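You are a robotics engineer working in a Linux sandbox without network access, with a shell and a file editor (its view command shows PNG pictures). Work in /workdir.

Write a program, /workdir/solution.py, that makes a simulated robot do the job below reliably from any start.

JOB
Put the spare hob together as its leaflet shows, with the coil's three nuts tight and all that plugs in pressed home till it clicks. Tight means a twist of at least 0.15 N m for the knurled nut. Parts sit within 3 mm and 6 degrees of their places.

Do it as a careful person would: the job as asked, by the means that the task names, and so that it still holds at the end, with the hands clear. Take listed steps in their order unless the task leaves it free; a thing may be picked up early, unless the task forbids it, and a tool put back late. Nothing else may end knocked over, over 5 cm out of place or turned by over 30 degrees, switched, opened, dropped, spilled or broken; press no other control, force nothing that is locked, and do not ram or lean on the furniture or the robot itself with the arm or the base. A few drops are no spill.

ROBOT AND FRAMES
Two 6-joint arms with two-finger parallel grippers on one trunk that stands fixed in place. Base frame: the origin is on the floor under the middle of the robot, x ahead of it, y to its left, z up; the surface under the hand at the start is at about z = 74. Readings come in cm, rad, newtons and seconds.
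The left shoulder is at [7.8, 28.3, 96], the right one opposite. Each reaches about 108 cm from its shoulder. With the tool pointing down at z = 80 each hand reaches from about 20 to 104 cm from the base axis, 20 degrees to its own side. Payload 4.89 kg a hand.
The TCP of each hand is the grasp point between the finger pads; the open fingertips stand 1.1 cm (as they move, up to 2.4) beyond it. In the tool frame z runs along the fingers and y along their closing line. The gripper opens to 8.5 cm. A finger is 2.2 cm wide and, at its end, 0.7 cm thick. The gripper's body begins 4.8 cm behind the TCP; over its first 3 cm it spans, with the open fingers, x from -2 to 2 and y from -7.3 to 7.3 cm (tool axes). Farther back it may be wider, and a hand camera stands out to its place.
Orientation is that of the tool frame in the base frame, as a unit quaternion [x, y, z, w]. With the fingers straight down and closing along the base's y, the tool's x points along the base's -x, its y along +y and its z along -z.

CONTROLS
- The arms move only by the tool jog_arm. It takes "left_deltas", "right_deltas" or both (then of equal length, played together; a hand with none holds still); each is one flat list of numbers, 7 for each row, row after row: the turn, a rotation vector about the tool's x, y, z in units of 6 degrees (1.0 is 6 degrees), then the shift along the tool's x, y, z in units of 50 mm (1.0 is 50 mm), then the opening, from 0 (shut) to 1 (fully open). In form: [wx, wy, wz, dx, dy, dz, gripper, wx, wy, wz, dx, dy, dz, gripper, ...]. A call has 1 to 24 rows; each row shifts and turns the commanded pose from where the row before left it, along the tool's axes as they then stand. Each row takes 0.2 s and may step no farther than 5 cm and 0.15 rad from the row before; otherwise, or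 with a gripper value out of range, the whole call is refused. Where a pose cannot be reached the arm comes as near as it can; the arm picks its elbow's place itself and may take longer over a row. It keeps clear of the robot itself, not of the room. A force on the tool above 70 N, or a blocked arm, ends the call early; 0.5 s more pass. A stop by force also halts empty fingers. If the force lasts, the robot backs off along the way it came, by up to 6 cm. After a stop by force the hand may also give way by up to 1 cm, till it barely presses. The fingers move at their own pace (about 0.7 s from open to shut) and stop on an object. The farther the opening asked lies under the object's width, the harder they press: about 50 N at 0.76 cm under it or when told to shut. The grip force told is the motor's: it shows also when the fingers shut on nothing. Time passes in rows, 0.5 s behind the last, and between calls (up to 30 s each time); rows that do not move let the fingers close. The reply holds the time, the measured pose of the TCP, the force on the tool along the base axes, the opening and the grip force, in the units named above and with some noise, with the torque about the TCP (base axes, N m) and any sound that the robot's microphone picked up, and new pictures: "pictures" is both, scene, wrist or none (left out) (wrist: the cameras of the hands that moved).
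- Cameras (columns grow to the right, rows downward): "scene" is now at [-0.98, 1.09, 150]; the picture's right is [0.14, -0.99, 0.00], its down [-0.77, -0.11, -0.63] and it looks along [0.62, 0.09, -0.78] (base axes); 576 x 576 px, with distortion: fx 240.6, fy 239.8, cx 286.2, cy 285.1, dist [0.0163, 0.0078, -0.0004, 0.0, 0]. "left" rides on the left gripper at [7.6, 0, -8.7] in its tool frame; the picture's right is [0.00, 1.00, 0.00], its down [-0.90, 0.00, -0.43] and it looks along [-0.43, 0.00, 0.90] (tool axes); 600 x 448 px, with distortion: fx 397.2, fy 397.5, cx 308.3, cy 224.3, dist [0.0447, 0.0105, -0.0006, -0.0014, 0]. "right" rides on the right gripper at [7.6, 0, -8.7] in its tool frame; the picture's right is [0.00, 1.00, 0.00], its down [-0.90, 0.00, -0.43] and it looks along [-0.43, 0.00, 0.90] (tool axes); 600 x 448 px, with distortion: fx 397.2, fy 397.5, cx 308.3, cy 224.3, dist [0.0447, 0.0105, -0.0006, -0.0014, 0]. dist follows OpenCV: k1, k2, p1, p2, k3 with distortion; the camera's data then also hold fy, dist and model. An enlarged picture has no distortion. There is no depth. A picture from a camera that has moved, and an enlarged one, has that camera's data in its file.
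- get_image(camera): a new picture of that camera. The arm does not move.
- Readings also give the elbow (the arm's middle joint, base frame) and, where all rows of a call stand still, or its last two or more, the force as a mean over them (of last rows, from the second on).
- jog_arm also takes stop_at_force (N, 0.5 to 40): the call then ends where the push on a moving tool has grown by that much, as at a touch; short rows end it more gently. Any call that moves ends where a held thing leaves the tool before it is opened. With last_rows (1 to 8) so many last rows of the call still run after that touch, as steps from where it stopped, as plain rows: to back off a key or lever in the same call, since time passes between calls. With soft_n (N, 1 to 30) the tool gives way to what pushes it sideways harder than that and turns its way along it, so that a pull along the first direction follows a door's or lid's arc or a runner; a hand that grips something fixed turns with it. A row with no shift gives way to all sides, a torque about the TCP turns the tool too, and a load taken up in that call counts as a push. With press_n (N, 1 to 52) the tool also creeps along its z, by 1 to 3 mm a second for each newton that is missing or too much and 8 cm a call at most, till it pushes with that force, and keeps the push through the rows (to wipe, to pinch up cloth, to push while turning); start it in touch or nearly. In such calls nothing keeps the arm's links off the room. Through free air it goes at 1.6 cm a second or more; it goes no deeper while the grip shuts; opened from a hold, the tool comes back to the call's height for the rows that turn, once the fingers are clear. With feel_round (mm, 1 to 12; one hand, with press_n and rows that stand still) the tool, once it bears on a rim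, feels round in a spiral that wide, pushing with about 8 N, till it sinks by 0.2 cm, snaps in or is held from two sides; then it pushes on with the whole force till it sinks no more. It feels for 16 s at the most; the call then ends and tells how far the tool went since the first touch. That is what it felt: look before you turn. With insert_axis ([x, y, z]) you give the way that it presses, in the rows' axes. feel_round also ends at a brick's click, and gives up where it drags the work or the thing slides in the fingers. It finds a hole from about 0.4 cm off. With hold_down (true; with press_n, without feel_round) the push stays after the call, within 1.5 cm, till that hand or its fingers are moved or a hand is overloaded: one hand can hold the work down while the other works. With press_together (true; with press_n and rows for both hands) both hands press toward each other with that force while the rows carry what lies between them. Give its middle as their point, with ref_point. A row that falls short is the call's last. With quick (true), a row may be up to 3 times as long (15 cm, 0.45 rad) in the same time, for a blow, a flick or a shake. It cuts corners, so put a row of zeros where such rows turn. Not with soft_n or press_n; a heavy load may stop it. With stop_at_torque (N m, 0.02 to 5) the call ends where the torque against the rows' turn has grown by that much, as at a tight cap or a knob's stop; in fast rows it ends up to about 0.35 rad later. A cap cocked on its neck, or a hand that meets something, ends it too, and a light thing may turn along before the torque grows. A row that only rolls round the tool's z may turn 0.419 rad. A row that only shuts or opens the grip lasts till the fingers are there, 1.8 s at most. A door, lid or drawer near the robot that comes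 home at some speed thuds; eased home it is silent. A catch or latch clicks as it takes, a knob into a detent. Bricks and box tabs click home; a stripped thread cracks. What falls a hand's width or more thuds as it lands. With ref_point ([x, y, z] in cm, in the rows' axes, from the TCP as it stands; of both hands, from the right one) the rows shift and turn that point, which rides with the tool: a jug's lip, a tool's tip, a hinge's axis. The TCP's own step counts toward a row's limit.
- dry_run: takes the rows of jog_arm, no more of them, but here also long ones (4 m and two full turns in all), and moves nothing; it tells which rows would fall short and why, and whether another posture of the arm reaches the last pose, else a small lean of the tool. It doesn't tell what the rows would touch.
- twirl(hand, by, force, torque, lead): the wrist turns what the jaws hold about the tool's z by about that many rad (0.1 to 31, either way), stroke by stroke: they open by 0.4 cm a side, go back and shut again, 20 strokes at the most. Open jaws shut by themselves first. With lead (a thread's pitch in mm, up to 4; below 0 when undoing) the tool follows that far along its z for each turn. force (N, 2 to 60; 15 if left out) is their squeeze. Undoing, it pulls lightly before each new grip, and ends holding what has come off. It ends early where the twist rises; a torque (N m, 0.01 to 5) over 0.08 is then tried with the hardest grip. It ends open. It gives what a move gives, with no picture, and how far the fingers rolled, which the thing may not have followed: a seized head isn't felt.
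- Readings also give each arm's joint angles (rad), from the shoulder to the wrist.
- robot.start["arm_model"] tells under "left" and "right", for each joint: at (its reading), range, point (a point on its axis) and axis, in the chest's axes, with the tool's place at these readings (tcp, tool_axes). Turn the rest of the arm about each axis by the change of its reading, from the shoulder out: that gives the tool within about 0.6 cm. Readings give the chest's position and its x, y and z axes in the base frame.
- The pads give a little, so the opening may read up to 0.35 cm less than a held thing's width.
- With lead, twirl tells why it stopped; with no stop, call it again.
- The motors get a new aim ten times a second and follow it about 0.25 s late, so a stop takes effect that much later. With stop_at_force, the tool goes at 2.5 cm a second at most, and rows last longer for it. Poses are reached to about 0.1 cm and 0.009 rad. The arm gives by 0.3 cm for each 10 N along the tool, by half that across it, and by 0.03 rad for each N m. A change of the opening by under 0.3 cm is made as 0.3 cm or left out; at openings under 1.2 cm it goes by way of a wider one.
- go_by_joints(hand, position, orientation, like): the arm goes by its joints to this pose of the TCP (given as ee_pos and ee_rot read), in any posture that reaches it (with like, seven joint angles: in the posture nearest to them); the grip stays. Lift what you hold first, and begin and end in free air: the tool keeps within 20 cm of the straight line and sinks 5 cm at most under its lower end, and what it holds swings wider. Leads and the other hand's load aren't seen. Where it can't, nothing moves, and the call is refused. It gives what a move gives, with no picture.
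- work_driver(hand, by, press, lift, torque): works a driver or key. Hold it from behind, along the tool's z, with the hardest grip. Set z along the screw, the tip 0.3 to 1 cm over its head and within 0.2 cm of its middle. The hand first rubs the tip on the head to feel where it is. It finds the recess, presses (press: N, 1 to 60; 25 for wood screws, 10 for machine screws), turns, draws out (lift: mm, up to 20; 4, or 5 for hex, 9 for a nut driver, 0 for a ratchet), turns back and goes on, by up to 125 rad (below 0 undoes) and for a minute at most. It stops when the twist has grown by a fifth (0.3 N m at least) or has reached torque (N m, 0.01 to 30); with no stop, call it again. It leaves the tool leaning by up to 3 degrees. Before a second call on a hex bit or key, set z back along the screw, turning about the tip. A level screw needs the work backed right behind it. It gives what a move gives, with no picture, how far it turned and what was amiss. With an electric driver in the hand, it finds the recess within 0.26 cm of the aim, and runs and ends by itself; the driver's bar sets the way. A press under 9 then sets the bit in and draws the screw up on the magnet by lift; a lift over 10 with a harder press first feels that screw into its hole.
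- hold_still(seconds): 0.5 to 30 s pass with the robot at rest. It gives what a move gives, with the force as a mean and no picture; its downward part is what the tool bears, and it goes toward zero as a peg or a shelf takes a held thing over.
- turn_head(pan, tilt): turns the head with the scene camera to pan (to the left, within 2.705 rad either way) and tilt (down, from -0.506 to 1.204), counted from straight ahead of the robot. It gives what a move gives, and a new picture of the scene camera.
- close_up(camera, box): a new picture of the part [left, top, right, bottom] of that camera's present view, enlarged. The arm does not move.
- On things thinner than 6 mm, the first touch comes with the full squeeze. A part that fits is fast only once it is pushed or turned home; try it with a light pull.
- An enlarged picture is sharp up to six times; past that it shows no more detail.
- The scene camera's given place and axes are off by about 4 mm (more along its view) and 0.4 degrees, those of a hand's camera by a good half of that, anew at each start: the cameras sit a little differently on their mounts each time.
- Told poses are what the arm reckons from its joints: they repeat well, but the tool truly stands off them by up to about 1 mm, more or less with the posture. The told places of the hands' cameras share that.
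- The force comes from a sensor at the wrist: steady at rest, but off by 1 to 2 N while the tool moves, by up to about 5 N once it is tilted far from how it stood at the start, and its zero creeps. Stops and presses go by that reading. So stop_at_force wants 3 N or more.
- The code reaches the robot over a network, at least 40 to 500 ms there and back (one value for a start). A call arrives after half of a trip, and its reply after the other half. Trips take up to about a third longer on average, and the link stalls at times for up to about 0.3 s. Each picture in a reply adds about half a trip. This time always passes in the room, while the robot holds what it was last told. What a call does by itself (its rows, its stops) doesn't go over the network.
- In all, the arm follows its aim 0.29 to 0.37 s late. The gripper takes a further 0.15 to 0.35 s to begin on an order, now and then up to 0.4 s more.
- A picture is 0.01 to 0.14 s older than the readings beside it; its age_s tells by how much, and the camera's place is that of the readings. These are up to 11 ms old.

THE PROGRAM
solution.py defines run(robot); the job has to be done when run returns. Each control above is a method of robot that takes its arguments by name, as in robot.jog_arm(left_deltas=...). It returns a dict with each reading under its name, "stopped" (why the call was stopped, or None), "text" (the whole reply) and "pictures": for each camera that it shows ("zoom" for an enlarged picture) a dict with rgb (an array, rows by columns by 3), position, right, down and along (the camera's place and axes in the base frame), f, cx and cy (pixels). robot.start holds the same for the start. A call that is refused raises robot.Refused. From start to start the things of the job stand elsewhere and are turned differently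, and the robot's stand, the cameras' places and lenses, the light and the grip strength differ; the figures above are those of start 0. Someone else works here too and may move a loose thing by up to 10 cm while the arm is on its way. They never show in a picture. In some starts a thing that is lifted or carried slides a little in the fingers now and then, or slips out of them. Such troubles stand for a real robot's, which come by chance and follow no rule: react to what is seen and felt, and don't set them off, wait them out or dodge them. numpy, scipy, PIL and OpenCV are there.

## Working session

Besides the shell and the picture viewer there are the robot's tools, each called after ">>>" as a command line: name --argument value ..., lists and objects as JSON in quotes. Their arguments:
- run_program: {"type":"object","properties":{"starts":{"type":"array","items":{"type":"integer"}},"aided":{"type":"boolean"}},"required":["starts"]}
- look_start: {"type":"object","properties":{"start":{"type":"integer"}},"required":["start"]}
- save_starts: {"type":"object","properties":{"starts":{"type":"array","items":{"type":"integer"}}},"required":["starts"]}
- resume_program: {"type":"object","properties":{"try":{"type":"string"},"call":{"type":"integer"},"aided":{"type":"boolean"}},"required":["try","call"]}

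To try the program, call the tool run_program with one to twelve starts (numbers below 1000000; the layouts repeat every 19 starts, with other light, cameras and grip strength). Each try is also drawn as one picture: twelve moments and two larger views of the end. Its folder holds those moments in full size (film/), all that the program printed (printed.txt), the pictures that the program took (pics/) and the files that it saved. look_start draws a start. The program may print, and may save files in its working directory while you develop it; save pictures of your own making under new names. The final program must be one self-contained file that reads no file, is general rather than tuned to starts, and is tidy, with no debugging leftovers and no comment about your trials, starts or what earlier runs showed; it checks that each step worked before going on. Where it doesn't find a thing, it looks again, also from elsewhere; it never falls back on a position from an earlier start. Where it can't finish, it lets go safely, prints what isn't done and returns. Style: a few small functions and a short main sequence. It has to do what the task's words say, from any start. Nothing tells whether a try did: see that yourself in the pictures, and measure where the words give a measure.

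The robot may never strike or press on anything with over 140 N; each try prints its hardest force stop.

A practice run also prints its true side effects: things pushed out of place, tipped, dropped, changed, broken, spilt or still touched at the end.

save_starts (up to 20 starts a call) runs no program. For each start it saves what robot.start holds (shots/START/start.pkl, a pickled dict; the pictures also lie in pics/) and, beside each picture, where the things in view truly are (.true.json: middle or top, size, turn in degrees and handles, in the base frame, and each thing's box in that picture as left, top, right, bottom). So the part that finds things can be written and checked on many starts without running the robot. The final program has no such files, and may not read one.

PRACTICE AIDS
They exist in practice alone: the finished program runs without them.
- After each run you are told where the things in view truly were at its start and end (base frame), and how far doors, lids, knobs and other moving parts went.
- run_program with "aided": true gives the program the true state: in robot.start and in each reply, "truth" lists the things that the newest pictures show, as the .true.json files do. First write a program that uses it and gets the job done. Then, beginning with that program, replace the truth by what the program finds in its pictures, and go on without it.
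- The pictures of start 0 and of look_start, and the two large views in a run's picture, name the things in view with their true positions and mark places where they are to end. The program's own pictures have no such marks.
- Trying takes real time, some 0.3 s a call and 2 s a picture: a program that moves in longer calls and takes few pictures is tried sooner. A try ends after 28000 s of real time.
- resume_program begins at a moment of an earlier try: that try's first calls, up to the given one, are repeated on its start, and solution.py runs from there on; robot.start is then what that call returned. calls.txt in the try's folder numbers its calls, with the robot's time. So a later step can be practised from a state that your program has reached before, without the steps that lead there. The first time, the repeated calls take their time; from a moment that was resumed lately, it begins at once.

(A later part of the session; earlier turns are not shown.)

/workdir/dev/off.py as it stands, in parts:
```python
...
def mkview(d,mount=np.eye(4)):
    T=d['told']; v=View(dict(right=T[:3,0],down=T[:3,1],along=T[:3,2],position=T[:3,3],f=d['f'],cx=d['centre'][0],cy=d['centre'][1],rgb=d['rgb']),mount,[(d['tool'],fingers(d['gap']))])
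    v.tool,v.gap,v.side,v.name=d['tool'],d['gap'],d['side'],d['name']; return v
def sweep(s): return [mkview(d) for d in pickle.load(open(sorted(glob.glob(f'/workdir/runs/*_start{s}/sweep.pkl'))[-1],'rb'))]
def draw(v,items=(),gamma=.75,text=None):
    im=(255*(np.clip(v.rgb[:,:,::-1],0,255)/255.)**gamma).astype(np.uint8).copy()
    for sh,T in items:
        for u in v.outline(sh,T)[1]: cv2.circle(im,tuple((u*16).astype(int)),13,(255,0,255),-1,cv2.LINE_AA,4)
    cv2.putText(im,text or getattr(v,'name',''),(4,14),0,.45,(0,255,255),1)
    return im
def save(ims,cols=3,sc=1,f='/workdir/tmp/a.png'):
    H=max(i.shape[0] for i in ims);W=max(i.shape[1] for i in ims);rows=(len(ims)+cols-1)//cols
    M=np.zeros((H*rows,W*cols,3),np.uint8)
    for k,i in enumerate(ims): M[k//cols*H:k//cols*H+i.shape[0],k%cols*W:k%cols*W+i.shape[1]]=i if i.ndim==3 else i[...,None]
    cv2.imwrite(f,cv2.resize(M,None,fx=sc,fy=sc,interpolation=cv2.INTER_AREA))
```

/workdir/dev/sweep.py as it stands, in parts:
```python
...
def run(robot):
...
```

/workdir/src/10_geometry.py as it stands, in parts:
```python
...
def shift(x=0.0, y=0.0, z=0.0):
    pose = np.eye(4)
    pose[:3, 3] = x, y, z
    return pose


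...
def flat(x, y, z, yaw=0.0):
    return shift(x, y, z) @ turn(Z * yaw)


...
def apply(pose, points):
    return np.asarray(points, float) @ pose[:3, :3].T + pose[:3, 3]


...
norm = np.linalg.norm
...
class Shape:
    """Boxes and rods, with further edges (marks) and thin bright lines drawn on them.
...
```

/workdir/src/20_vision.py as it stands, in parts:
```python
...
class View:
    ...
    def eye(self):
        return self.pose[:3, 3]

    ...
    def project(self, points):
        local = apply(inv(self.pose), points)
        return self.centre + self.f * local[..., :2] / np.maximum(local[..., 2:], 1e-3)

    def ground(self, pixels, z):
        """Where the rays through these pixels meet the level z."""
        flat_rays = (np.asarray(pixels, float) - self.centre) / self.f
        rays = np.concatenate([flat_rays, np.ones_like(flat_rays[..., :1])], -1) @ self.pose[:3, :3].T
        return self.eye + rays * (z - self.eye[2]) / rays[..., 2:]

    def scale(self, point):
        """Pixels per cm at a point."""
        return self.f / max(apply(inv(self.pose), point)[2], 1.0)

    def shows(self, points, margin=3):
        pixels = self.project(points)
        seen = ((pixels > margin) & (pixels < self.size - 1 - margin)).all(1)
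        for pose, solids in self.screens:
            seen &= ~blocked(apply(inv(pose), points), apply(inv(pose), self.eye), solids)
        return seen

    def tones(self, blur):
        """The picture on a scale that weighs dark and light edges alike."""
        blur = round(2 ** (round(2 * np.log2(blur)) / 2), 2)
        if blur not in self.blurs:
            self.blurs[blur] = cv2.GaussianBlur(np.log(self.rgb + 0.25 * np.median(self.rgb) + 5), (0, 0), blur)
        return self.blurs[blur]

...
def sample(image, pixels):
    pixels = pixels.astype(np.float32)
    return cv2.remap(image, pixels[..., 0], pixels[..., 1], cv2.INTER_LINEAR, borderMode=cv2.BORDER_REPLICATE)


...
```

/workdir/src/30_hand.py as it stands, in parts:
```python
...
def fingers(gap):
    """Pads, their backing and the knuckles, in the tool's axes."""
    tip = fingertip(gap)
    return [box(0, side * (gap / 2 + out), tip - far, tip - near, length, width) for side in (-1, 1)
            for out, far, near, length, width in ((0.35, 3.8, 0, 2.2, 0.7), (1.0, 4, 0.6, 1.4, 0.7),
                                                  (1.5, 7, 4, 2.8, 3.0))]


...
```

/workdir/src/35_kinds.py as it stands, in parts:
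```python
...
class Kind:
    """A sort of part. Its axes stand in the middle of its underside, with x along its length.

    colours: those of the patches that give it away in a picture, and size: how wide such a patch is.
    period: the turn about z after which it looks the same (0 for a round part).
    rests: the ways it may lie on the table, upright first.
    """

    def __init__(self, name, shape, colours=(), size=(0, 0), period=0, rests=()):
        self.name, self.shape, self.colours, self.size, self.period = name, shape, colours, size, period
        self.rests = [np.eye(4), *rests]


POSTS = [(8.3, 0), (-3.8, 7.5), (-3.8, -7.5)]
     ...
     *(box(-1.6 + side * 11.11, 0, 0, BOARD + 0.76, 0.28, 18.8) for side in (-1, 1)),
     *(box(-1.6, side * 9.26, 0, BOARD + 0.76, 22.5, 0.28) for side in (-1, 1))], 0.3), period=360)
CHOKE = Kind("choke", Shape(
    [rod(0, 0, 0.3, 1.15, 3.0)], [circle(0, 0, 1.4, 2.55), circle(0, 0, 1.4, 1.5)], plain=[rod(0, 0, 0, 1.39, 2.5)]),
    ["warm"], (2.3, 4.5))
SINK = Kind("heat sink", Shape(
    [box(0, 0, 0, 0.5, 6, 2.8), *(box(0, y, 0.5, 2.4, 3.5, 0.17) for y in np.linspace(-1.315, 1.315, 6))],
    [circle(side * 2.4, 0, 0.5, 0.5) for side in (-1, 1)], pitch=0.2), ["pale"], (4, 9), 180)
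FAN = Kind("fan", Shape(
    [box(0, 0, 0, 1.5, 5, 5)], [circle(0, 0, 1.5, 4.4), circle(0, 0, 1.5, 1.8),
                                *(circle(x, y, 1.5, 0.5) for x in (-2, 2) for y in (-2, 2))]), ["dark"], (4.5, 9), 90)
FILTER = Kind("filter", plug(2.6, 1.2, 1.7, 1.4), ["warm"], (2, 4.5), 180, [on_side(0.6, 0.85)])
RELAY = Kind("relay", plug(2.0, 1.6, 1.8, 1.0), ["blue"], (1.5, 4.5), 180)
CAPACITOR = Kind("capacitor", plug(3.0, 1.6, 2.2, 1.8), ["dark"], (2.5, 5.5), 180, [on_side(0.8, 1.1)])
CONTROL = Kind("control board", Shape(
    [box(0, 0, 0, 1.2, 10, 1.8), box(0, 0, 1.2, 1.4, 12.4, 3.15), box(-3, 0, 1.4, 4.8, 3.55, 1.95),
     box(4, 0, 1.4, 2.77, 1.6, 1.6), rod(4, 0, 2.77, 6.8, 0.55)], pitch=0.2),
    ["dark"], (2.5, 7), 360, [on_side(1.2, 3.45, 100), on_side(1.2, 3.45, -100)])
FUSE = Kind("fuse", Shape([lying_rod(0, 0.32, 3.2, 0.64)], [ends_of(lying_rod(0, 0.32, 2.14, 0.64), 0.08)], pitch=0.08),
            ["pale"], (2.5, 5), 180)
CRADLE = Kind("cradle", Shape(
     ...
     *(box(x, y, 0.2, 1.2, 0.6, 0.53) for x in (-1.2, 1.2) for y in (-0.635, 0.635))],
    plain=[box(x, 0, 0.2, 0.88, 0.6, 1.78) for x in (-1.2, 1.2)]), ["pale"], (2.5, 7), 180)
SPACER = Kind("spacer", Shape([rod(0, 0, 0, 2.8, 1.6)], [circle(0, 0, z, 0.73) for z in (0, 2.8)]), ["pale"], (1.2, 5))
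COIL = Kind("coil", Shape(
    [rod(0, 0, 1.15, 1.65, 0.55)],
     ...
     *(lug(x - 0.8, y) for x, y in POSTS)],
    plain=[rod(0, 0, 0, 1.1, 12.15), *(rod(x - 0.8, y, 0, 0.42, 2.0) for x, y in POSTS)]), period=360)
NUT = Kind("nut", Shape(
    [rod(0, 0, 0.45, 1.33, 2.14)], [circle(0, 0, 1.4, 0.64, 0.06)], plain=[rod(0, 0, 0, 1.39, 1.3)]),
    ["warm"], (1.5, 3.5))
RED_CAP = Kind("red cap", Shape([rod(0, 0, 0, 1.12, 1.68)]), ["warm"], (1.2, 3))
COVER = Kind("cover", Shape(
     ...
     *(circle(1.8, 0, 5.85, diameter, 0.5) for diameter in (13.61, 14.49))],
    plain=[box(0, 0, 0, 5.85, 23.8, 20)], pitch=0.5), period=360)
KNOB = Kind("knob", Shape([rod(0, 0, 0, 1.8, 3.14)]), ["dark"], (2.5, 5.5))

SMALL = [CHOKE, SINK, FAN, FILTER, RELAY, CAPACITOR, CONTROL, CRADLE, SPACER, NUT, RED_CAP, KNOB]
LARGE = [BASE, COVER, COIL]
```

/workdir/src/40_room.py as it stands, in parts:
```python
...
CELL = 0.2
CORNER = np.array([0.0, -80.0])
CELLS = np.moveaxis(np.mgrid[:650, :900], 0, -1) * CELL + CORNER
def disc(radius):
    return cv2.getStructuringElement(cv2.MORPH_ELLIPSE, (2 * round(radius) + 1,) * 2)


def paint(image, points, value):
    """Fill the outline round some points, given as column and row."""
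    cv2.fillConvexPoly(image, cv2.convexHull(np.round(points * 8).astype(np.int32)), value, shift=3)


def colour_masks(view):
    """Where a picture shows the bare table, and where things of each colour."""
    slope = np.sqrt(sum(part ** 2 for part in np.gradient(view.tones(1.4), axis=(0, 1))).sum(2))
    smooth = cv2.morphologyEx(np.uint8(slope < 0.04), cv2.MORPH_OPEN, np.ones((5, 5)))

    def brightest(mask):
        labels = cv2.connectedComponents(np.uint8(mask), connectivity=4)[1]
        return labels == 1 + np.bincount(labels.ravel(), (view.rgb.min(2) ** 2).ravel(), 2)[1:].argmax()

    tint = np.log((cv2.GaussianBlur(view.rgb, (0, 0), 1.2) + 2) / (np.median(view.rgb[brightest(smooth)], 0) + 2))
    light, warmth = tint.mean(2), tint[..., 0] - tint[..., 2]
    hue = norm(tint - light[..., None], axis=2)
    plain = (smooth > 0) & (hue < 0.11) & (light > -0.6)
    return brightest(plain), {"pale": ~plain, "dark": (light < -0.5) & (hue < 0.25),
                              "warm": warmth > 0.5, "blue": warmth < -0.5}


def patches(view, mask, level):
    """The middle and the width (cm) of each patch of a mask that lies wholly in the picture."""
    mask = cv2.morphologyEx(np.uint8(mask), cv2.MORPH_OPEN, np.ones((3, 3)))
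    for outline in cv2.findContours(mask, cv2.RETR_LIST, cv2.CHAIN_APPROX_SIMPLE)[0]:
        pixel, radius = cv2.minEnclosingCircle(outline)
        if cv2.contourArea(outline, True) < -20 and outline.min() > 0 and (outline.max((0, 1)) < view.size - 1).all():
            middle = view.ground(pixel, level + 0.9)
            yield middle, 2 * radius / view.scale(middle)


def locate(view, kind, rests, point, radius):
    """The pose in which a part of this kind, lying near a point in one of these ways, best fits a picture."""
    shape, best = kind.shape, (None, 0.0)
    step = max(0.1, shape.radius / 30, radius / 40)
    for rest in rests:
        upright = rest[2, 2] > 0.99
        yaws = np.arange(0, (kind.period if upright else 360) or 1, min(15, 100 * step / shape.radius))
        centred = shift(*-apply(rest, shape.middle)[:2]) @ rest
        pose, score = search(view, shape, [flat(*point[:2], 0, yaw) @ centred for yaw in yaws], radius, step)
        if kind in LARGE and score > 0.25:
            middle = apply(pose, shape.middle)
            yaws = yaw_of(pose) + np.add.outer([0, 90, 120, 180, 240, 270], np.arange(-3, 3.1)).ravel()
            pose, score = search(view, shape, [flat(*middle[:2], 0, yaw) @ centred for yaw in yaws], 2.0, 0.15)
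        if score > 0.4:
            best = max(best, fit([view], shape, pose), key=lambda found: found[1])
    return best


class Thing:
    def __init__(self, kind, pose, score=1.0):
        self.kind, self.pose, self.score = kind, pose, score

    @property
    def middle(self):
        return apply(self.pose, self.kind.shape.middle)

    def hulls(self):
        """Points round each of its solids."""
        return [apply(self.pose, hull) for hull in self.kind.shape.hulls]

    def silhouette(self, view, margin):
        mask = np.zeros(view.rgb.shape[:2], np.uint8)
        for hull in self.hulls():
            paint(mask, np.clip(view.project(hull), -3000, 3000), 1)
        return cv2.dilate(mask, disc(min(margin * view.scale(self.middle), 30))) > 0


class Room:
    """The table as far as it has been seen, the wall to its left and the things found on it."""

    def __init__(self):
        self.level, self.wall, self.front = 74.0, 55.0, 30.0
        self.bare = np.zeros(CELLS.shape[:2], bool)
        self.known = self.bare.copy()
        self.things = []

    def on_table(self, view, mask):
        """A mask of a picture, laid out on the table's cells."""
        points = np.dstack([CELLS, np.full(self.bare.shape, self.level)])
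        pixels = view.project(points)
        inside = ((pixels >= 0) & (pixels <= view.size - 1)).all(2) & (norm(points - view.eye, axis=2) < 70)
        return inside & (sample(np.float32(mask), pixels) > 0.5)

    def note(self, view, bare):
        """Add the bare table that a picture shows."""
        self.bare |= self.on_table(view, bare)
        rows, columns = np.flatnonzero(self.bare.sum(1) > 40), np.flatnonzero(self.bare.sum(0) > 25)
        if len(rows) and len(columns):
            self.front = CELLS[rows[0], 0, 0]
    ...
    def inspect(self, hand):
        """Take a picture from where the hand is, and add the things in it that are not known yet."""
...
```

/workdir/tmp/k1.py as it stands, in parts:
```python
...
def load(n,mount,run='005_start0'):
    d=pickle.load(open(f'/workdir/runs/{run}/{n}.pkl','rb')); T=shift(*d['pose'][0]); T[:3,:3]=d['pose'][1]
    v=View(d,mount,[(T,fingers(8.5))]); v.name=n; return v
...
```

```bash
cd /workdir && cat >> dev/off.py <<'EOF'

class FakeHand:
    """replays one recorded lookout"""
    def __init__(s,d):
        s.d=d; s.pose=d['tool']; s.gap=d['gap']; s.side=d['side']; s.big=None; s.zooms=0
    def look(s,points=None):
        d=s.d; v=mkview(d,d['mount'])
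        if points is None: return v
        s.zooms+=1
        if s.big is None:
            K=3; s.f=d['f']*K; s.c=(d['centre']+.5)*K-.5
            H,W=d['rgb'].shape[:2]; s.big=cv2.resize(d['rgb'],None,fx=K,fy=K,interpolation=cv2.INTER_CUBIC)
            for f,c,png in d['tiles']:
                im=cv2.imdecode(png,1); k=s.f/f
                M=np.array([[k,0,s.c[0]-k*c[0]],[0,k,s.c[1]-k*c[1]]])
                cv2.warpAffine(im,M,(W*K,H*K),s.big,cv2.INTER_CUBIC,cv2.BORDER_TRANSPARENT)
        px=v.project(points); size=v.size
        low=np.clip(px.min(0)-15,0,size-100); high=np.clip(px.max(0)+15,low+100,size)
        l,h=(low*3).astype(int),(high*3).astype(int)
        e=dict(d); e['rgb']=s.big[l[1]:h[1],l[0]:h[0]]; k=min(600/(h-l)[0],600/(h-l)[1])
        e['rgb']=cv2.resize(e['rgb'],None,fx=k,fy=k,interpolation=cv2.INTER_CUBIC if k>1 else cv2.INTER_AREA)
        e['f']=s.f*k; e['centre']=(s.c-l+.5)*k-.5
        return mkview(e,d['mount'])
def recs(s): return pickle.load(open(f'/workdir/runs/009_start{s}/sweep.pkl','rb'))
def truth(s):
    d=json.load(open(f'/workdir/shots/{s}/pics/000_scene.true.json'))
    return d if isinstance(d,list) else d['things']
EOF
cat > dev/t_room.py <<'EOF'
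exec(open('/workdir/dev/off.py').read())
NAMES={'heat sink':'heat sink','copper choke':'choke','copper coil':'coil','white spacer':'spacer','glass-topped cover':'cover','black capacitor':'capacitor','blue relay':'relay','yellow filter':'filter','fuse':'cradle','control board':'control board','knurled nut':'nut','fan':'fan'}
NEED={'base':1,'choke':1,'heat sink':1,'fan':1,'filter':1,'relay':1,'capacitor':2,'control board':1,'cradle':1,'spacer':3,'coil':1,'nut':3,'red cap':1,'cover':1,'knob':1}
for s in map(int,sys.argv[1:]):
    t0=time.time(); room=Room(); z=0
    for d in recs(s):
        h=FakeHand(d); room.inspect(h); z+=h.zooms
    pickle.dump(([(t.kind.name,t.pose,t.score) for t in room.things],room.bare,room.known,room.wall,room.front),open(f'/workdir/tmp/room{s}.pkl','wb'))
    got={}
    for t in room.things: got.setdefault(t.kind.name,[]).append(t)
    msg=[]
    for n in set(NEED)|set(got):
        g=got.get(n,[])
        if len(g)!=NEED.get(n,len(g)): msg.append(f'{n}:'+' '.join(f'({t.middle[0]:.0f},{t.middle[1]:.0f} {t.score:.2f})' for t in g))
    errs=[]
    for tr in truth(s):
        n=NAMES.get(tr['name'])
        if n and n not in('coil',):
            e=min([norm(t.middle[:2]-tr['centre'][:2]) for t in got.get(n,[])]+[99])
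            if e>.5: msg.append(f'MISS {n} {tr["centre"][:2]} e={e:.1f}')
            else: errs.append(e)
    print(s,f'{time.time()-t0:.0f}s zooms {z} maxerr {max(errs):.2f} wall {room.wall:.1f} front {room.front:.1f} minscore {min(t.score for t in room.things):.2f} |',' ; '.join(msg),flush=True)
EOF
(python3 dev/t_room.py 7 8 9 10 11 12 > tmp/o1.txt 2>&1 & python3 dev/t_room.py 13 14 15 16 17 18 > tmp/o2.txt 2>&1; wait); cat tmp/o1.txt tmp/o2.txt
```

```text
7 35s zooms 52 maxerr 0.22 wall 59.1 front 29.6 minscore 0.57 | nut:(80,-28 0.85) (65,-40 0.95) (65,-45 0.89) (78,-17 0.88) (68,27 0.85) (75,51 0.64) ; control board:(76,55 0.66) (76,55 0.84) ; filter:(88,-24 0.68) (33,56 0.61) ; capacitor:(89,-31 0.67) (68,-27 0.84) (102,24 0.61)
8 38s zooms 65 maxerr 0.32 wall 69.1 front 30.6 minscore 0.60 | nut:(82,-24 0.83) (70,-30 0.88) (70,-36 0.91) (100,6 0.85) (97,13 0.89) ; heat sink: ; filter:(68,-25 0.86) (90,47 0.62) (65,41 0.67) (37,52 0.62) ; capacitor:(58,-12 0.74) (56,-3 0.60) (50,11 0.65) ; MISS heat sink [50.7, 10.0] e=99.0
9 35s zooms 55 maxerr 0.24 wall 59.3 front 29.6 minscore 0.56 | nut:(71,-26 0.87) (70,-40 0.91) (70,-45 0.87) (76,-40 0.56) (75,-19 0.83) (58,14 0.84) ; MISS control board [57.0, 35.2] e=1.0
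10 35s zooms 47 maxerr 0.14 wall 59.3 front 29.6 minscore 0.58 | nut:(77,-10 0.86) (71,-40 0.58) (71,-46 0.60) (65,-40 0.93) (65,-46 0.90) (59,3 0.83) ; control board: ; heat sink: ; filter:(67,-12 0.77) (58,25 0.58) ; red cap:(77,-21 0.81) (100,-19 0.76) ; capacitor:(56,-21 0.60) (73,-23 0.89) (119,-11 0.67) (118,-29 0.60) (65,-4 0.67) ; MISS heat sink [55.4, -22.0] e=99.0 ; MISS control board [57.1, 25.6] e=99.0 ; MISS nut [99.5, -18.7] e=24.1
11 39s zooms 65 maxerr 0.28 wall 58.9 front 27.8 minscore 0.58 | nut:(60,-45 0.87) (60,-40 0.88) (66,-40 0.62) (89,4 0.85) (57,9 0.86) (50,18 0.84) ; control board: ; heat sink: ; filter:(47,13 0.84) (29,4 0.77) (28,24 0.59) (28,22 0.65) ; red cap:(63,-27 0.91) (66,-46 0.60) ; capacitor:(59,-18 0.84) (67,-5 0.71) (53,23 0.85) ; MISS heat sink [67.0, -4.7] e=99.0 ; MISS cover [79.9, 41.8] e=31.7 ; MISS control board [54.5, 34.6] e=99.0
12 36s zooms 58 maxerr 0.30 wall 59.1 front 24.8 minscore 0.56 | nut:(61,-46 0.56) (59,-27 0.84) (55,-40 0.91) (55,-46 0.86) (49,-22 0.87) (76,-21 0.82) ; control board:(49,30 0.74) (49,30 0.74) ; heat sink: ; filter:(60,-6 0.89) (39,-4 0.67) ; red cap:(61,-40 0.64) (46,1 0.90) (106,-13 0.64) (34,35 0.71) ; capacitor:(82,-26 0.81) (66,-31 0.78) (109,-25 0.57) ; MISS heat sink [38.5, -3.8] e=99.0
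13 42s zooms 76 maxerr 0.15 wall 59.1 front 29.6 minscore 0.56 | control board: ; heat sink: ; capacitor:(56,-24 0.57) (74,-24 0.92) (119,-30 0.59) (61,19 0.90) (33,39 0.61) ; nut:(71,-19 0.83) (65,-40 0.93) (65,-46 0.92) (71,-46 0.56) (94,11 0.85) (68,-4 0.84) ; filter:(75,-5 0.88) (79,34 0.61) ; red cap:(45,-4 0.87) (75,36 0.64) ; MISS heat sink [56.0, -23.6] e=99.0 ; MISS control board [48.9, 30.4] e=99.0
14 37s zooms 66 maxerr 0.21 wall 63.9 front 27.8 minscore 0.56 | control board: ; heat sink: ; capacitor:(53,-15 0.78) (76,-17 0.85) (47,-7 0.69) ; nut:(60,-35 0.84) (60,-41 0.85) (48,-21 0.87) (66,-41 0.58) (98,-13 0.83) (61,-4 0.89) ; filter:(27,-15 0.63) (59,3 0.84) (28,22 0.67) ; MISS heat sink [46.6, -6.5] e=99.0 ; MISS cover [76.9, 43.6] e=95.3 ; MISS control board [44.5, 26.3] e=99.0
15 44s zooms 85 maxerr 0.24 wall 64.1 front 30.2 minscore 0.56 | heat sink: ; capacitor:(78,-23 0.91) (79,3 0.62) (55,5 0.76) ; nut:(70,-35 0.92) (70,-41 0.92) (67,-22 0.84) (94,-18 0.85) (83,-15 0.82) ; filter:(64,-16 0.84) (39,27 0.56) (39,34 0.62) (54,49 0.65) (82,53 0.62) (38,59 0.57) (38,59 0.58) ; red cap:(97,-22 0.87) (52,52 0.57) ; MISS heat sink [79.3, 2.6] e=99.0
16 34s zooms 47 maxerr 0.13 wall 58.9 front 24.8 minscore 0.63 | capacitor:(23,-15 0.75) (53,-15 0.79) (51,21 0.87) ; nut:(61,-24 0.86) (55,-40 0.91) (55,-46 0.89) (70,-31 0.86) (56,-21 0.85) ; filter:(75,-21 0.86) (23,52 0.63) ; red cap:(48,-4 0.87) (107,-10 0.72)
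17 36s zooms 67 maxerr 0.28 wall 74.1 front 27.8 minscore 0.57 | nut:(60,-25 0.75) (60,-31 0.80) (73,-12 0.83) (58,1 0.85) (53,21 0.84) ; filter:(61,-13 0.70) (79,51 0.58) ; MISS cover [78.5, 57.7] e=64.4 ; MISS control board [47.4, 49.7] e=0.9
18 32s zooms 42 maxerr 0.18 wall 59.1 front 44.6 minscore 0.55 | heat sink: ; spacer:(63,-25 0.87) (93,-28 0.86) ; capacitor:(82,-28 0.78) (62,-9 0.67) (71,-4 0.68) (60,-4 0.77) (43,38 0.63) ; nut:(81,-40 0.56) (81,-46 0.59) (75,-45 0.86) (75,-40 0.88) (58,-19 0.87) (65,6 0.84) (64,13 0.85) (43,54 0.55) ; filter:(76,-20 0.82) (43,16 0.76) (44,35 0.82) (44,33 0.89) (44,45 0.55) (43,52 0.71) ; red cap:(71,-10 0.87) (44,30 0.73) (66,43 0.70) ; MISS heat sink [71.4, -4.3] e=99.0 ; MISS spacer [61.6, -10.2] e=15.1
```

```bash
cd /workdir && cat > dev/t_show.py <<'EOF'
exec(open('/workdir/dev/off.py').read())
s=int(sys.argv[1]); idx=[int(a) for a in sys.argv[2:]]
ims=[]
R=recs(s)
for i in idx:
    v=FakeHand(R[i]).look(); bare,c=colour_masks(v)
    a=draw(v,text=f'{s}/{i}')
    b=np.zeros_like(a); b[bare]=(200,200,200); b[c['pale']]=(0,160,0); b[c['dark']]=(60,0,60); b[c['warm']]=(0,100,255); b[c['blue']]=(255,100,0)
    ims+=[a,b]
save(ims,cols=4,sc=.75)
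EOF
python3 dev/t_show.py 11 4 5 7 8
```

```text
(no output)
```

View /workdir/tmp/a.png

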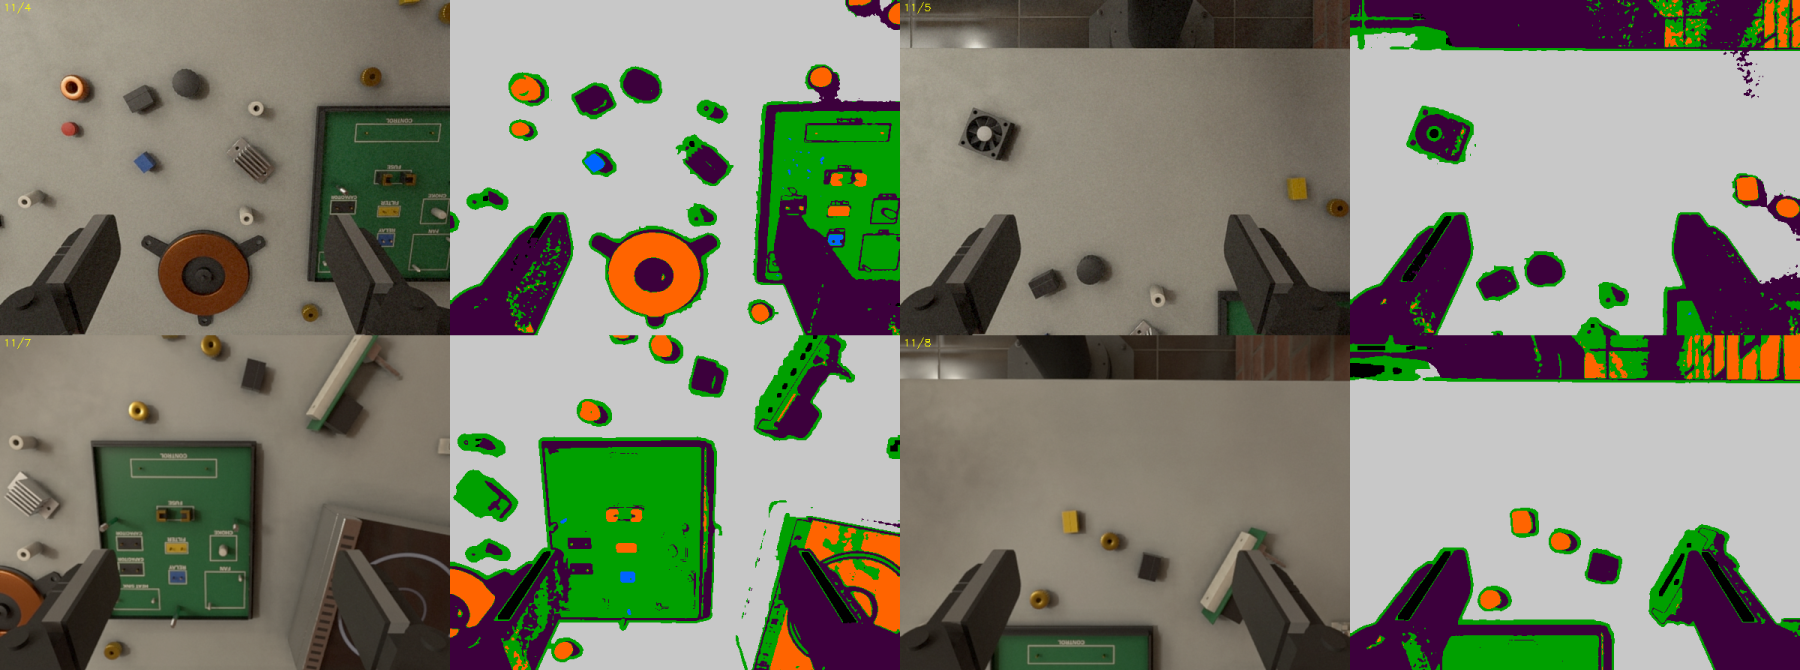

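```bash
cd /workdir && cat > dev/t_tint.py <<'EOF'
exec(open('/workdir/dev/off.py').read())
KN={k.name:k for k in SMALL+LARGE}
NAMES={'heat sink':'heat sink','copper choke':'choke','white spacer':'spacer','black capacitor':'capacitor','blue relay':'relay','yellow filter':'filter','knurled nut':'nut','fan':'fan','control board':'control board','fuse':'cradle'}
st={}
for s in range(7,19):
    th=[Thing(KN[n],p,sc) for n,p,sc in pickle.load(open(f'tmp/room{s}.pkl','rb'))[0] if sc>.8]
    for tr in truth(s):
        if tr['name']=='heat sink': th.append(Thing(SINK,flat(*tr['centre'][:2],74,tr['yaw'])))
    for d in recs(s):
        v=FakeHand(d).look(); bare,_=colour_masks(v)
        tint=np.log((v.rgb+2)/(np.median(v.rgb[bare],0)+2))
        for t in th:
            if not v.shows(np.vstack(t.hulls())).all() or t.middle[0]<36: continue
            m=t.silhouette(v,0); x=np.median(tint[m],0)
            st.setdefault(t.kind.name,[]).append([x.mean(),x[0]-x[1],x[1]-x[2],s,d['side']=='left'])
for n,a in st.items():
    a=np.array(a); print(f'{n:14}',len(a),*[np.percentile(a[:,k],[0,5,50,95,100]).round(2) for k in range(3)])
EOF
python3 dev/t_tint.py
```

```text
nut            124 [-1.64 -1.55 -0.97 -0.41 -0.12] [0.16 0.26 0.47 0.97 1.06] [0.08 0.16 1.26 1.61 1.71]
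red cap        29 [-1.19 -1.05 -0.79 -0.67 -0.51] [0.95 1.03 1.21 1.33 1.37] [0.11 0.14 0.23 0.37 0.4 ]
capacitor      34 [-1.73 -1.69 -1.48 -0.91 -0.77] [0.   0.02 0.11 0.2  0.21] [-0.05 -0.03  0.    0.1   0.11]
heat sink      29 [-0.69 -0.62 -0.4   0.11  0.37] [-0.05 -0.04  0.06  0.11  0.13] [-0.1  -0.07  0.01  0.05  0.05]
spacer         88 [-0.45 -0.25  0.06  0.24  0.33] [-0.01  0.01  0.02  0.05  0.07] [-0.    0.01  0.03  0.06  0.11]
fan            17 [-1.61 -1.51 -1.32 -1.19 -1.04] [-0.01  0.01  0.06  0.11  0.12] [-0.02 -0.01  0.03  0.05  0.06]
control board  5 [-1.13 -1.12 -0.86 -0.61 -0.58] [-0.39 -0.37 -0.07  0.18  0.22] [0.17 0.17 0.21 0.29 0.29]
filter         29 [-1.67 -1.65 -0.6  -0.13  0.08] [-0.01  0.13  0.22  0.29  0.35] [-0.01  0.13  1.53  2.22  2.26]
base           5 [-1.14 -1.12 -1.05 -0.96 -0.93] [-0.86 -0.86 -0.8  -0.79 -0.79] [0.48 0.49 0.56 0.6  0.6 ]
relay          14 [-0.83 -0.76 -0.64 -0.49 -0.45] [-0.52 -0.52 -0.48 -0.37 -0.35] [-0.71 -0.71 -0.68 -0.59 -0.5 ]
cradle         2 [-0.14 -0.13 -0.05  0.02  0.03] [0.02 0.02 0.03 0.04 0.04] [0.03 0.03 0.04 0.05 0.05]
coil           4 [-1.54 -1.52 -1.44 -1.41 -1.41] [0.85 0.85 0.88 0.9  0.91] [0.97 0.97 1.02 1.1  1.11]
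choke          16 [-1.65 -1.61 -1.25 -0.55 -0.48] [0.44 0.48 0.73 0.9  0.9 ] [0.45 0.58 0.92 1.12 1.17]
```

```bash
cd /workdir && python3 - <<'EOF'
import re
p='src/35_kinds.py'; s=open(p).read()
s=s.replace('''    colours: those of the patches that give it away in a picture, and size: how wide such a patch is.
''','''    tint: its brightness, red over green and green over blue, as logarithms against the table's.
    colours: those of the patches that give it away in a picture, and size: how wide such a patch is.
''')
s=s.replace('''    def __init__(self, name, shape, colours=(), size=(0, 0), period=0, rests=()):
        self.name, self.shape, self.colours, self.size, self.period = name, shape, colours, size, period
        self.rests = [np.eye(4), *rests]''','''    def __init__(self, name, shape, tint, colours=(), size=(0, 0), period=0, rests=()):
        self.name, self.shape, self.tint, self.colours, self.size = name, shape, tint, colours, size
        self.period, self.rests = period, [np.eye(4), *rests]''')
s=s.replace('for side in (-1, 1))], 0.3), period=360)','for side in (-1, 1))], 0.3), (-1.0, -0.7, 0.5), period=360)')
s=s.replace('["warm"], (2.3, 4.5))','(-1.1, 0.7, 0.9), ["warm"], (2.3, 4.5))')
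s=s.replace('pitch=0.2), ["pale"], (4, 9), 180)','pitch=0.2), (-0.2, 0, 0), ["pale", "dark"], (4, 9), 180)')
s=s.replace('''for y in (-2, 2))]), ["dark"], (4.5, 9), 90)''','''for y in (-2, 2))]),
    (-1.3, 0.05, 0), ["dark"], (4.5, 9), 90)''')
s=s.replace('1.4), ["warm"], (2, 4.5), 180','1.4), (-0.5, 0.2, 1.7), ["warm"], (2, 4.5), 180')
s=s.replace('1.0), ["blue"]','1.0), (-0.6, -0.5, -0.7), ["blue"]')
s=s.replace('1.8), ["dark"], (2.5, 5.5), 180','1.8), (-1.4, 0.1, 0), ["dark"], (2.5, 5.5), 180')
s=s.replace('["dark"], (2.5, 7), 360','(-0.7, -0.1, 0.2), ["dark", "pale"], (3, 16), 360')
s=s.replace('''            ["pale"], (2.5, 5), 180)''','''            (-0.2, 0, 0), ["pale"], (2.5, 5), 180)''')
s=s.replace('for x in (-1.2, 1.2)]), ["pale"], (2.5, 7), 180)','for x in (-1.2, 1.2)]), (-0.1, 0, 0), ["pale"], (2.5, 7), 180)')
s=s.replace('for z in (0, 2.8)]), ["pale"], (1.2, 5))','for z in (0, 2.8)]),\n              (0, 0, 0), ["pale"], (1.2, 5))')
s=s.replace('for x, y in POSTS)]), period=360)','for x, y in POSTS)]),\n    (-1.3, 0.8, 0.9), period=360)')
s=s.replace('    ["warm"], (1.5, 3.5))','    (-0.9, 0.45, 1.3), ["warm"], (1.5, 3.5))')
s=s.replace('1.68)]), ["warm"]','1.68)]), (-0.8, 1.2, 0.25), ["warm"]')
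s=s.replace('pitch=0.5), period=360)','pitch=0.5), (-1.3, 0.2, 0.1), period=360)')
s=s.replace('3.14)]), ["dark"]','3.14)]), (-1.3, 0.1, 0), ["dark"]')
open(p,'w').write(s)

p='src/40_room.py'; s=open(p).read()
a=s.index('def colour_masks'); b=s.index('def locate')
s=s[:a]+'''def colour_masks(view):
    """Where a picture shows the bare table, the tints against it, and where things of each colour are."""
    slope = np.sqrt(sum(part ** 2 for part in np.gradient(view.tones(1.4), axis=(0, 1))).sum(2))
    smooth = cv2.morphologyEx(np.uint8(slope < 0.04), cv2.MORPH_OPEN, np.ones((5, 5)))

    def brightest(mask):
        labels = cv2.connectedComponents(np.uint8(mask), connectivity=4)[1]
        return labels == 1 + np.bincount(labels.ravel(), (view.rgb.min(2) ** 2).ravel(), 2)[1:].argmax()

    logs = np.log((cv2.GaussianBlur(view.rgb, (0, 0), 1.2) + 2) / (np.median(view.rgb[brightest(smooth)], 0) + 2))
    light, warmth = logs.mean(2), logs[..., 0] - logs[..., 2]
    hue = norm(logs - light[..., None], axis=2)
    plain = (smooth > 0) & (hue < 0.11) & (light > -0.6)
    return brightest(plain), np.dstack([light, -np.diff(logs)]), {
        "blue": warmth < -0.5, "warm": warmth > 0.5, "dark": (light < -0.5) & (hue < 0.25), "pale": ~plain}


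def patches(view, mask, level):
    """The middle and the width (cm) of each patch of a mask."""
    mask = cv2.morphologyEx(np.uint8(mask), cv2.MORPH_OPEN, np.ones((3, 3)))
    for outline in cv2.findContours(mask, cv2.RETR_LIST, cv2.CHAIN_APPROX_SIMPLE)[0]:
        pixel, radius = cv2.minEnclosingCircle(outline)
        if cv2.contourArea(outline, True) < -20:
            middle = view.ground(pixel, level + 0.9)
            yield middle, 2 * radius / view.scale(middle)


def silhouette(view, hulls, margin):
    """Where a picture shows some solids, with a margin (cm) round them."""
    mask = np.zeros(view.rgb.shape[:2], np.uint8)
    for hull in hulls:
        paint(mask, np.clip(view.project(hull), -3000, 3000), 1)
    return cv2.dilate(mask, disc(min(margin * view.scale(hulls[0][0]), 30))) > 0


'''+s[b:]
a=s.index('class Thing')
s=s[:a]+'''class Thing:
    def __init__(self, kind, pose, score=1.0):
        self.kind, self.pose, self.score = kind, pose, score

    @property
    def middle(self):
        return apply(self.pose, self.kind.shape.middle)

    @property
    def credit(self):
        return self.score + 0.05 * np.log(self.kind.shape.radius)

    def hulls(self):
        """Points round each of its solids."""
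        return [apply(self.pose, hull) for hull in self.kind.shape.hulls]

    def covers(self, point, margin=0.0):
        """Whether it lies over a point of the table."""
        return any(cv2.pointPolygonTest(cv2.convexHull(np.float32(hull[:, :2])), tuple(point[:2]), True) > -margin
                   for hull in self.hulls())

    def weigh(self, view, tints):
        """Lower its score for what is hidden of it in a picture, and to nothing if the colour there is wrong."""
        share = view.shows(apply(self.pose, self.kind.shape.edges[:, :3])).mean()
        shown = tints[silhouette(view, self.hulls(), 0) & ~np.isnan(tints[..., 0])]
        fits = len(shown) and (abs(np.median(shown, 0) - self.kind.tint) < [0.9, 0.42, 0.65]).all()
        self.score *= bool(fits) * min(1, 0.55 + 0.6 * share)
        return self


class Room:
    """The table as far as it has been seen, the wall to its left and the things found on it."""

    def __init__(self):
        self.level, self.wall, self.front = 74.0, 55.0, 30.0
        self.bare = np.zeros(CELLS.shape[:2], bool)
        self.known = self.bare.copy()
        self.things = []

    def on_table(self, view, mask):
        """A mask of a picture, laid out on the table's cells."""
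        points = np.dstack([CELLS, np.full(self.bare.shape, self.level)])
        pixels = view.project(points)
        inside = ((pixels >= 0) & (pixels <= view.size - 1)).all(2) & (norm(points - view.eye, axis=2) < 70)
        return inside & (sample(np.float32(mask), pixels) > 0.5)

    def note(self, view, bare):
        """Add the bare table that a picture shows."""
        self.bare |= self.on_table(view, bare)
        rows, columns = self.bare.sum(1), np.flatnonzero(self.bare.sum(0) > 25)
        if len(columns):
            self.front = CELLS[np.argmax(rows[6:] - rows[:-6]) + 3, 0, 0]
            runs = np.split(columns, np.flatnonzero(np.diff(columns) > 1) + 1)
            self.wall = CELLS[0, runs[np.argmax([run[0] < 600 and run[-1] for run in runs])][-1], 1] + 0.3

    def near_table(self, point):
        i, j = np.round((point[:2] - CORNER) / CELL).astype(int)
        return self.front + 1 < point[0] and point[1] < self.wall and self.bare[i - 20:i + 20, j - 20:j + 20].any()

    def inspect(self, hand):
        """Take a picture from where the hand is, and add the things in it that are not known yet."""
        view = hand.look()
        bare, tints, colours = colour_masks(view)
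        hidden = silhouette(view, [apply(hand.pose, hull) for hull in Shape(fingers(hand.gap)).hulls], 0.15)
        tints[hidden] = np.nan
        self.note(view, bare)
        for kind in LARGE:
            if not any(thing.kind is kind and thing.score > SURE for thing in self.things):
                point = view.ground(view.size * [0.5, 0.4], self.level + kind.shape.middle[2])
                self.add(Thing(kind, *locate(view, kind, [shift(z=self.level)], point, 20)).weigh(view, tints))
        for colour, mask in colours.items():
            for middle, width in patches(view, mask & ~hidden, self.level):
                kinds = [kind for kind in SMALL if colour in kind.colours and kind.size[0] < width < kind.size[1]]
                if kinds and self.near_table(middle) and not self.explains(view, middle):
                    self.add(max((thing.weigh(view, tints) for thing in self.guesses(hand, kinds, middle)),
                                 key=lambda thing: thing.credit))
        for thing in self.things:
            self.known |= self.on_table(view, silhouette(view, thing.hulls(), 1.0))

    def explains(self, view, point):
        column, row = np.clip(view.project(point), 0, view.size - 1).astype(int)
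        return any(thing.score > SURE and norm(thing.middle[:2] - point[:2]) < thing.kind.shape.radius + 8
                   and silhouette(view, thing.hulls(), 0.4)[row, column] for thing in self.things)

    def guesses(self, hand, kinds, middle):
        """Enlarge a patch and fit each of these kinds to it."""
        for large in {kind is CONTROL for kind in kinds}:
            group = [kind for kind in kinds if (kind is CONTROL) == large]
            reach = max(kind.shape.radius for kind in group) + 1 + 2 * large
            view = hand.look(middle + reach * np.vstack([np.eye(3), -np.eye(3)]) * [1, 1, 0.3])
            for kind in group:
                rests = [shift(z=self.level) @ rest for rest in kind.rests]
                yield Thing(kind, *locate(view, kind, rests, middle, 4.5 if large else 1.3))

    def add(self, thing):
        """Take a thing in, unless one that fits better is in its place."""
        if thing.score > 0.6:
            rivals = [other for other in self.things if other.covers(thing.middle, 0.3) or thing.covers(other.middle, 0.3)
                      or other.kind is thing.kind in LARGE]
            if all(thing.credit > other.credit for other in rivals):
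                self.things = [other for other in self.things if other not in rivals] + [thing]
'''
s=s.replace("shape, best = kind.shape, (None, 0.0)","shape, best = kind.shape, (shift(*point), 0.0)")
s=s.replace("CORNER = np.array([0.0, -80.0])","SURE = 0.75\nCORNER = np.array([0.0, -80.0])")
open(p,'w').write(s)
EOF
sed -i 's/bare,c=colour_masks(v)/bare,_,c=colour_masks(v)/' dev/t_show.py
cat > dev/allroom.sh <<'EOF'
(OMP_NUM_THREADS=1 python3 dev/t_room.py 7 8 9 10 11 12 > tmp/o1.txt 2>&1 & OMP_NUM_THREADS=1 python3 dev/t_room.py 13 14 15 16 17 18 > tmp/o2.txt 2>&1; wait); cat tmp/o1.txt tmp/o2.txt
EOF
bash dev/allroom.sh
```

```text
7 87s zooms 170 maxerr 0.20 wall 59.1 front 35.2 minscore 0.64 | control board:(76,55 0.64) (76,55 0.84) (76,55 0.84)
8 102s zooms 192 maxerr 0.32 wall 69.1 front 40.0 minscore 0.70 | control board:(68,42 0.80) (68,42 0.80) (68,42 0.70) (68,42 0.83)
9 88s zooms 150 maxerr 0.24 wall 59.3 front 40.0 minscore 0.74 | 
10 106s zooms 189 maxerr 0.23 wall 59.3 front 35.0 minscore 0.61 | knob:(79,-47 0.64) (54,-10 0.79) ; control board:(57,26 0.71) (57,26 0.71) (57,26 0.80) (57,26 0.61)
11 88s zooms 158 maxerr 0.21 wall 58.9 front 30.2 minscore 0.62 | nut:(66,-40 0.62) (89,4 0.85) (57,9 0.86) (50,18 0.84) ; control board:(55,35 0.83) (55,34 0.83) (54,35 0.81) (55,34 0.77) (55,34 0.77) ; capacitor:(59,-18 0.85) (75,-47 0.66) (53,23 0.81)
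12 102s zooms 199 maxerr 0.30 wall 59.1 front 24.8 minscore 0.62 | control board:(49,30 0.82) (49,30 0.62) (49,30 0.62) (49,30 0.68) (49,30 0.67)
13 90s zooms 193 maxerr 0.15 wall 59.1 front 35.2 minscore 0.60 | capacitor:(76,-61 0.60) (74,-24 0.85) (61,19 0.84) ; control board:(49,30 0.73) (49,30 0.73) (49,30 0.82) (49,30 0.81)
14 108s zooms 205 maxerr 0.17 wall 63.9 front 30.0 minscore 0.69 | 
15 107s zooms 188 maxerr 0.16 wall 64.1 front 40.2 minscore 0.73 | control board:(55,51 0.83) (56,51 0.78) (56,51 0.78) (56,51 0.74) (56,51 0.73)
16 93s zooms 166 maxerr 0.20 wall 58.9 front 24.4 minscore 0.61 | capacitor:(53,-15 0.76) (90,28 0.64) (51,21 0.88) ; control board:(46,5 0.76) (46,5 0.75) ; cradle:(107,-10 0.61) (55,48 0.77)
17 106s zooms 210 maxerr 0.20 wall 74.1 front 30.0 minscore 0.72 | control board:(47,50 0.73) (47,50 0.72) (47,50 0.84)
18 68s zooms 123 maxerr 0.20 wall 59.1 front 44.4 minscore 0.75 | control board:(68,41 0.84) (68,41 0.83) (68,41 0.75)
```

```bash
cd /workdir && python3 - <<'EOF'
p='src/40_room.py'; s=open(p).read()
s=s.replace('''    def covers(self, point, margin=0.0):
        """Whether it lies over a point of the table."""
        return any(cv2.pointPolygonTest(cv2.convexHull(np.float32(hull[:, :2])), tuple(point[:2]), True) > -margin
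                   for hull in self.hulls())
''','''    def covers(self, point):
        """Whether its outline, seen from above, takes in a point."""
        outline = cv2.convexHull(np.float32(np.vstack(self.hulls())[:, :2]))
        return cv2.pointPolygonTest(outline, tuple(point[:2]), False) > 0
''')
s=s.replace("other.covers(thing.middle, 0.3) or thing.covers(other.middle, 0.3)","other.covers(thing.middle) or thing.covers(other.middle)")
s=s.replace('''        for kind in LARGE:
            if not any(thing.kind is kind and thing.score > SURE for thing in self.things):
                point = view.ground(view.size * [0.5, 0.4], self.level + kind.shape.middle[2])
                self.add(Thing(kind, *locate(view, kind, [shift(z=self.level)], point, 20)).weigh(view, tints))
''','''        for kind in filter(self.lacks, LARGE):
            point = view.ground(view.size * [0.5, 0.4], self.level + kind.shape.middle[2])
            self.add(Thing(kind, *locate(view, kind, [shift(z=self.level)], point, 20)).weigh(view, tints))
''')
s=s.replace('''            for middle, width in patches(view, mask & ~hidden, self.level):
                kinds = [kind for kind in SMALL if colour in kind.colours and kind.size[0] < width < kind.size[1]]
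''','''            for middle, width, tint in patches(view, mask & ~hidden, tints, self.level):
                kinds = [kind for kind in filter(self.lacks, SMALL) if colour in kind.colours
                         and kind.size[0] < width < kind.size[1] and kind.matches(tint, 1.3)]
''')
s=s.replace('''def patches(view, mask, level):
    """The middle and the width (cm) of each patch of a mask."""''','''def patches(view, mask, tints, level):
    """The middle, the width (cm) and the tint of each patch of a mask."""''')
s=s.replace('''            yield middle, 2 * radius / view.scale(middle)
''','''            inside = cv2.drawContours(np.zeros_like(mask), [outline], 0, 1, cv2.FILLED) & mask
            yield middle, 2 * radius / view.scale(middle), np.median(tints[inside > 0], 0)
''')
s=s.replace('''        fits = len(shown) and (abs(np.median(shown, 0) - self.kind.tint) < [0.9, 0.42, 0.65]).all()
        self.score *= bool(fits) * min(1, 0.55 + 0.6 * share)
''','''        self.score *= min(1, 0.55 + 0.6 * share) if len(shown) and self.kind.matches(np.median(shown, 0)) else 0
''')
s=s.replace('''    def explains(self''','''    def lacks(self, kind):
        return sum(thing.kind is kind and thing.score > SURE for thing in self.things) < COUNTS.get(kind, 1)

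    def explains(self''')
open(p,'w').write(s)
p='src/35_kinds.py'; s=open(p).read()
s=s.replace('''self.period, self.rests = period, [np.eye(4), *rests]
''','''self.period, self.rests = period, [np.eye(4), *rests]

    def matches(self, tint, leeway=1.0):
        return (abs(tint - self.tint) < leeway * np.array([0.9, 0.42, 0.65])).all()
''')
s+="COUNTS = {CAPACITOR: 2, SPACER: 3, NUT: 3}\n"
open(p,'w').write(s)
EOF
bash dev/allroom.sh
python3 - <<'EOF'
import pickle,numpy as np
for s in range(7,19):
    th=pickle.load(open(f'/workdir/tmp/room{s}.pkl','rb'))[0]
    print(s,' '.join(f'{n[:4]}{sc:.2f}' for n,p,sc in th if sc<.8), [np.round(p[:2,3],1).tolist() for n,p,sc in th if n=='base'])
EOF
```

```text
7 81s zooms 156 maxerr 0.20 wall 59.1 front 35.2 minscore 0.73 | 
8 82s zooms 155 maxerr 0.32 wall 69.1 front 40.0 minscore 0.77 | 
9 63s zooms 121 maxerr 0.24 wall 59.3 front 40.0 minscore 0.75 | 
10 79s zooms 153 maxerr 0.23 wall 59.3 front 35.0 minscore 0.64 | capacitor:(76,-60 0.65) (73,-23 0.78) (65,-4 0.82) ; knob:(79,-47 0.64) (54,-10 0.78)
11 66s zooms 117 maxerr 0.21 wall 58.9 front 30.2 minscore 0.62 | capacitor:(59,-18 0.86) (75,-47 0.66) (53,23 0.79) ; nut:(66,-40 0.62) (89,4 0.85) (57,9 0.86) (50,18 0.84)
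12 75s zooms 144 maxerr 0.30 wall 59.1 front 24.8 minscore 0.77 | 
13 66s zooms 124 maxerr 0.15 wall 59.1 front 35.2 minscore 0.61 | capacitor:(76,-61 0.61) (74,-24 0.84) (61,19 0.81)
14 89s zooms 169 maxerr 0.17 wall 63.9 front 30.0 minscore 0.69 | 
15 77s zooms 143 maxerr 0.20 wall 64.1 front 40.2 minscore 0.77 | 
16 66s zooms 130 maxerr 0.20 wall 58.9 front 24.4 minscore 0.61 | capacitor:(53,-15 0.76) (92,28 0.67) (51,21 0.89) ; cradle:(107,-10 0.61) (55,48 0.77)
17 90s zooms 177 maxerr 0.20 wall 74.1 front 30.0 minscore 0.77 | 
18 57s zooms 104 maxerr 0.20 wall 59.1 front 44.4 minscore 0.76 | 
7 chok0.79 capa0.74 coil0.75 filt0.76 heat0.73 cove0.79 rela0.80 knob0.78 crad0.78 [[78.7, 13.2]]
8 fan0.79 coil0.78 chok0.79 knob0.77 cont0.80 cove0.77 [[83.6, 23.3]]
9 rela0.78 knob0.75 crad0.78 [[83.5, 13.4]]
10 filt0.77 fan0.78 knob0.64 capa0.65 capa0.78 spac0.79 coil0.78 chok0.80 rela0.76 knob0.78 heat0.77 crad0.75 [[78.5, 13.2]]
11 nut0.62 capa0.66 base0.75 capa0.79 crad0.78 cove0.79 [[73.5, 13.2]]
12 chok0.77 crad0.78 [[68.6, 13.3]]
13 heat0.79 capa0.61 crad0.75 cove0.73 [[78.7, 13.3]]
14 chok0.78 capa0.79 knob0.74 coil0.77 base0.78 rela0.69 cont0.78 crad0.72 cove0.80 [[73.5, 18.2]]
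15 coil0.79 knob0.79 capa0.77 [[83.6, 18.4]]
16 capa0.76 knob0.79 coil0.78 base0.78 chok0.76 heat0.76 cont0.76 crad0.61 cove0.75 capa0.67 crad0.77 [[68.5, 13.3]]
17 spac0.77 heat0.79 base0.79 rela0.79 [[73.6, 28.2]]
18 capa0.76 coil0.78 knob0.76 cove0.77 [[88.5, 13.3]]
```

```bash
cd /workdir
cat > dev/t_map.py <<'EOF'
exec(open('/workdir/dev/off.py').read())
KN={k.name:k for k in SMALL+LARGE}
ims=[]
for s in map(int,sys.argv[1:]):
    th,bare,known,wall,front=pickle.load(open(f'tmp/room{s}.pkl','rb'))
    im=np.zeros(bare.shape+(3,),np.uint8); im[known]=(120,60,0); im[bare]=(200,200,200)
    for n,p,sc in th:
        for h in Thing(KN[n],p).hulls(): paint(im,((h[:,:2]-CORNER)/CELL)[:,::-1],(0,160,0) if sc>.7 else (0,0,255))
    im[:,int((wall+80)/CELL)]=(0,0,255); im[int(front/CELL)]=(0,0,255)
    im=np.ascontiguousarray(im[100:620,100:800][::-1,::-1]); cv2.putText(im,str(s),(5,20),0,.7,(0,255,255),2); ims.append(im)
save(ims,cols=3,sc=.85)
EOF
python3 dev/t_map.py 7 8 13 15 16 18
```

```text
(no output)
```

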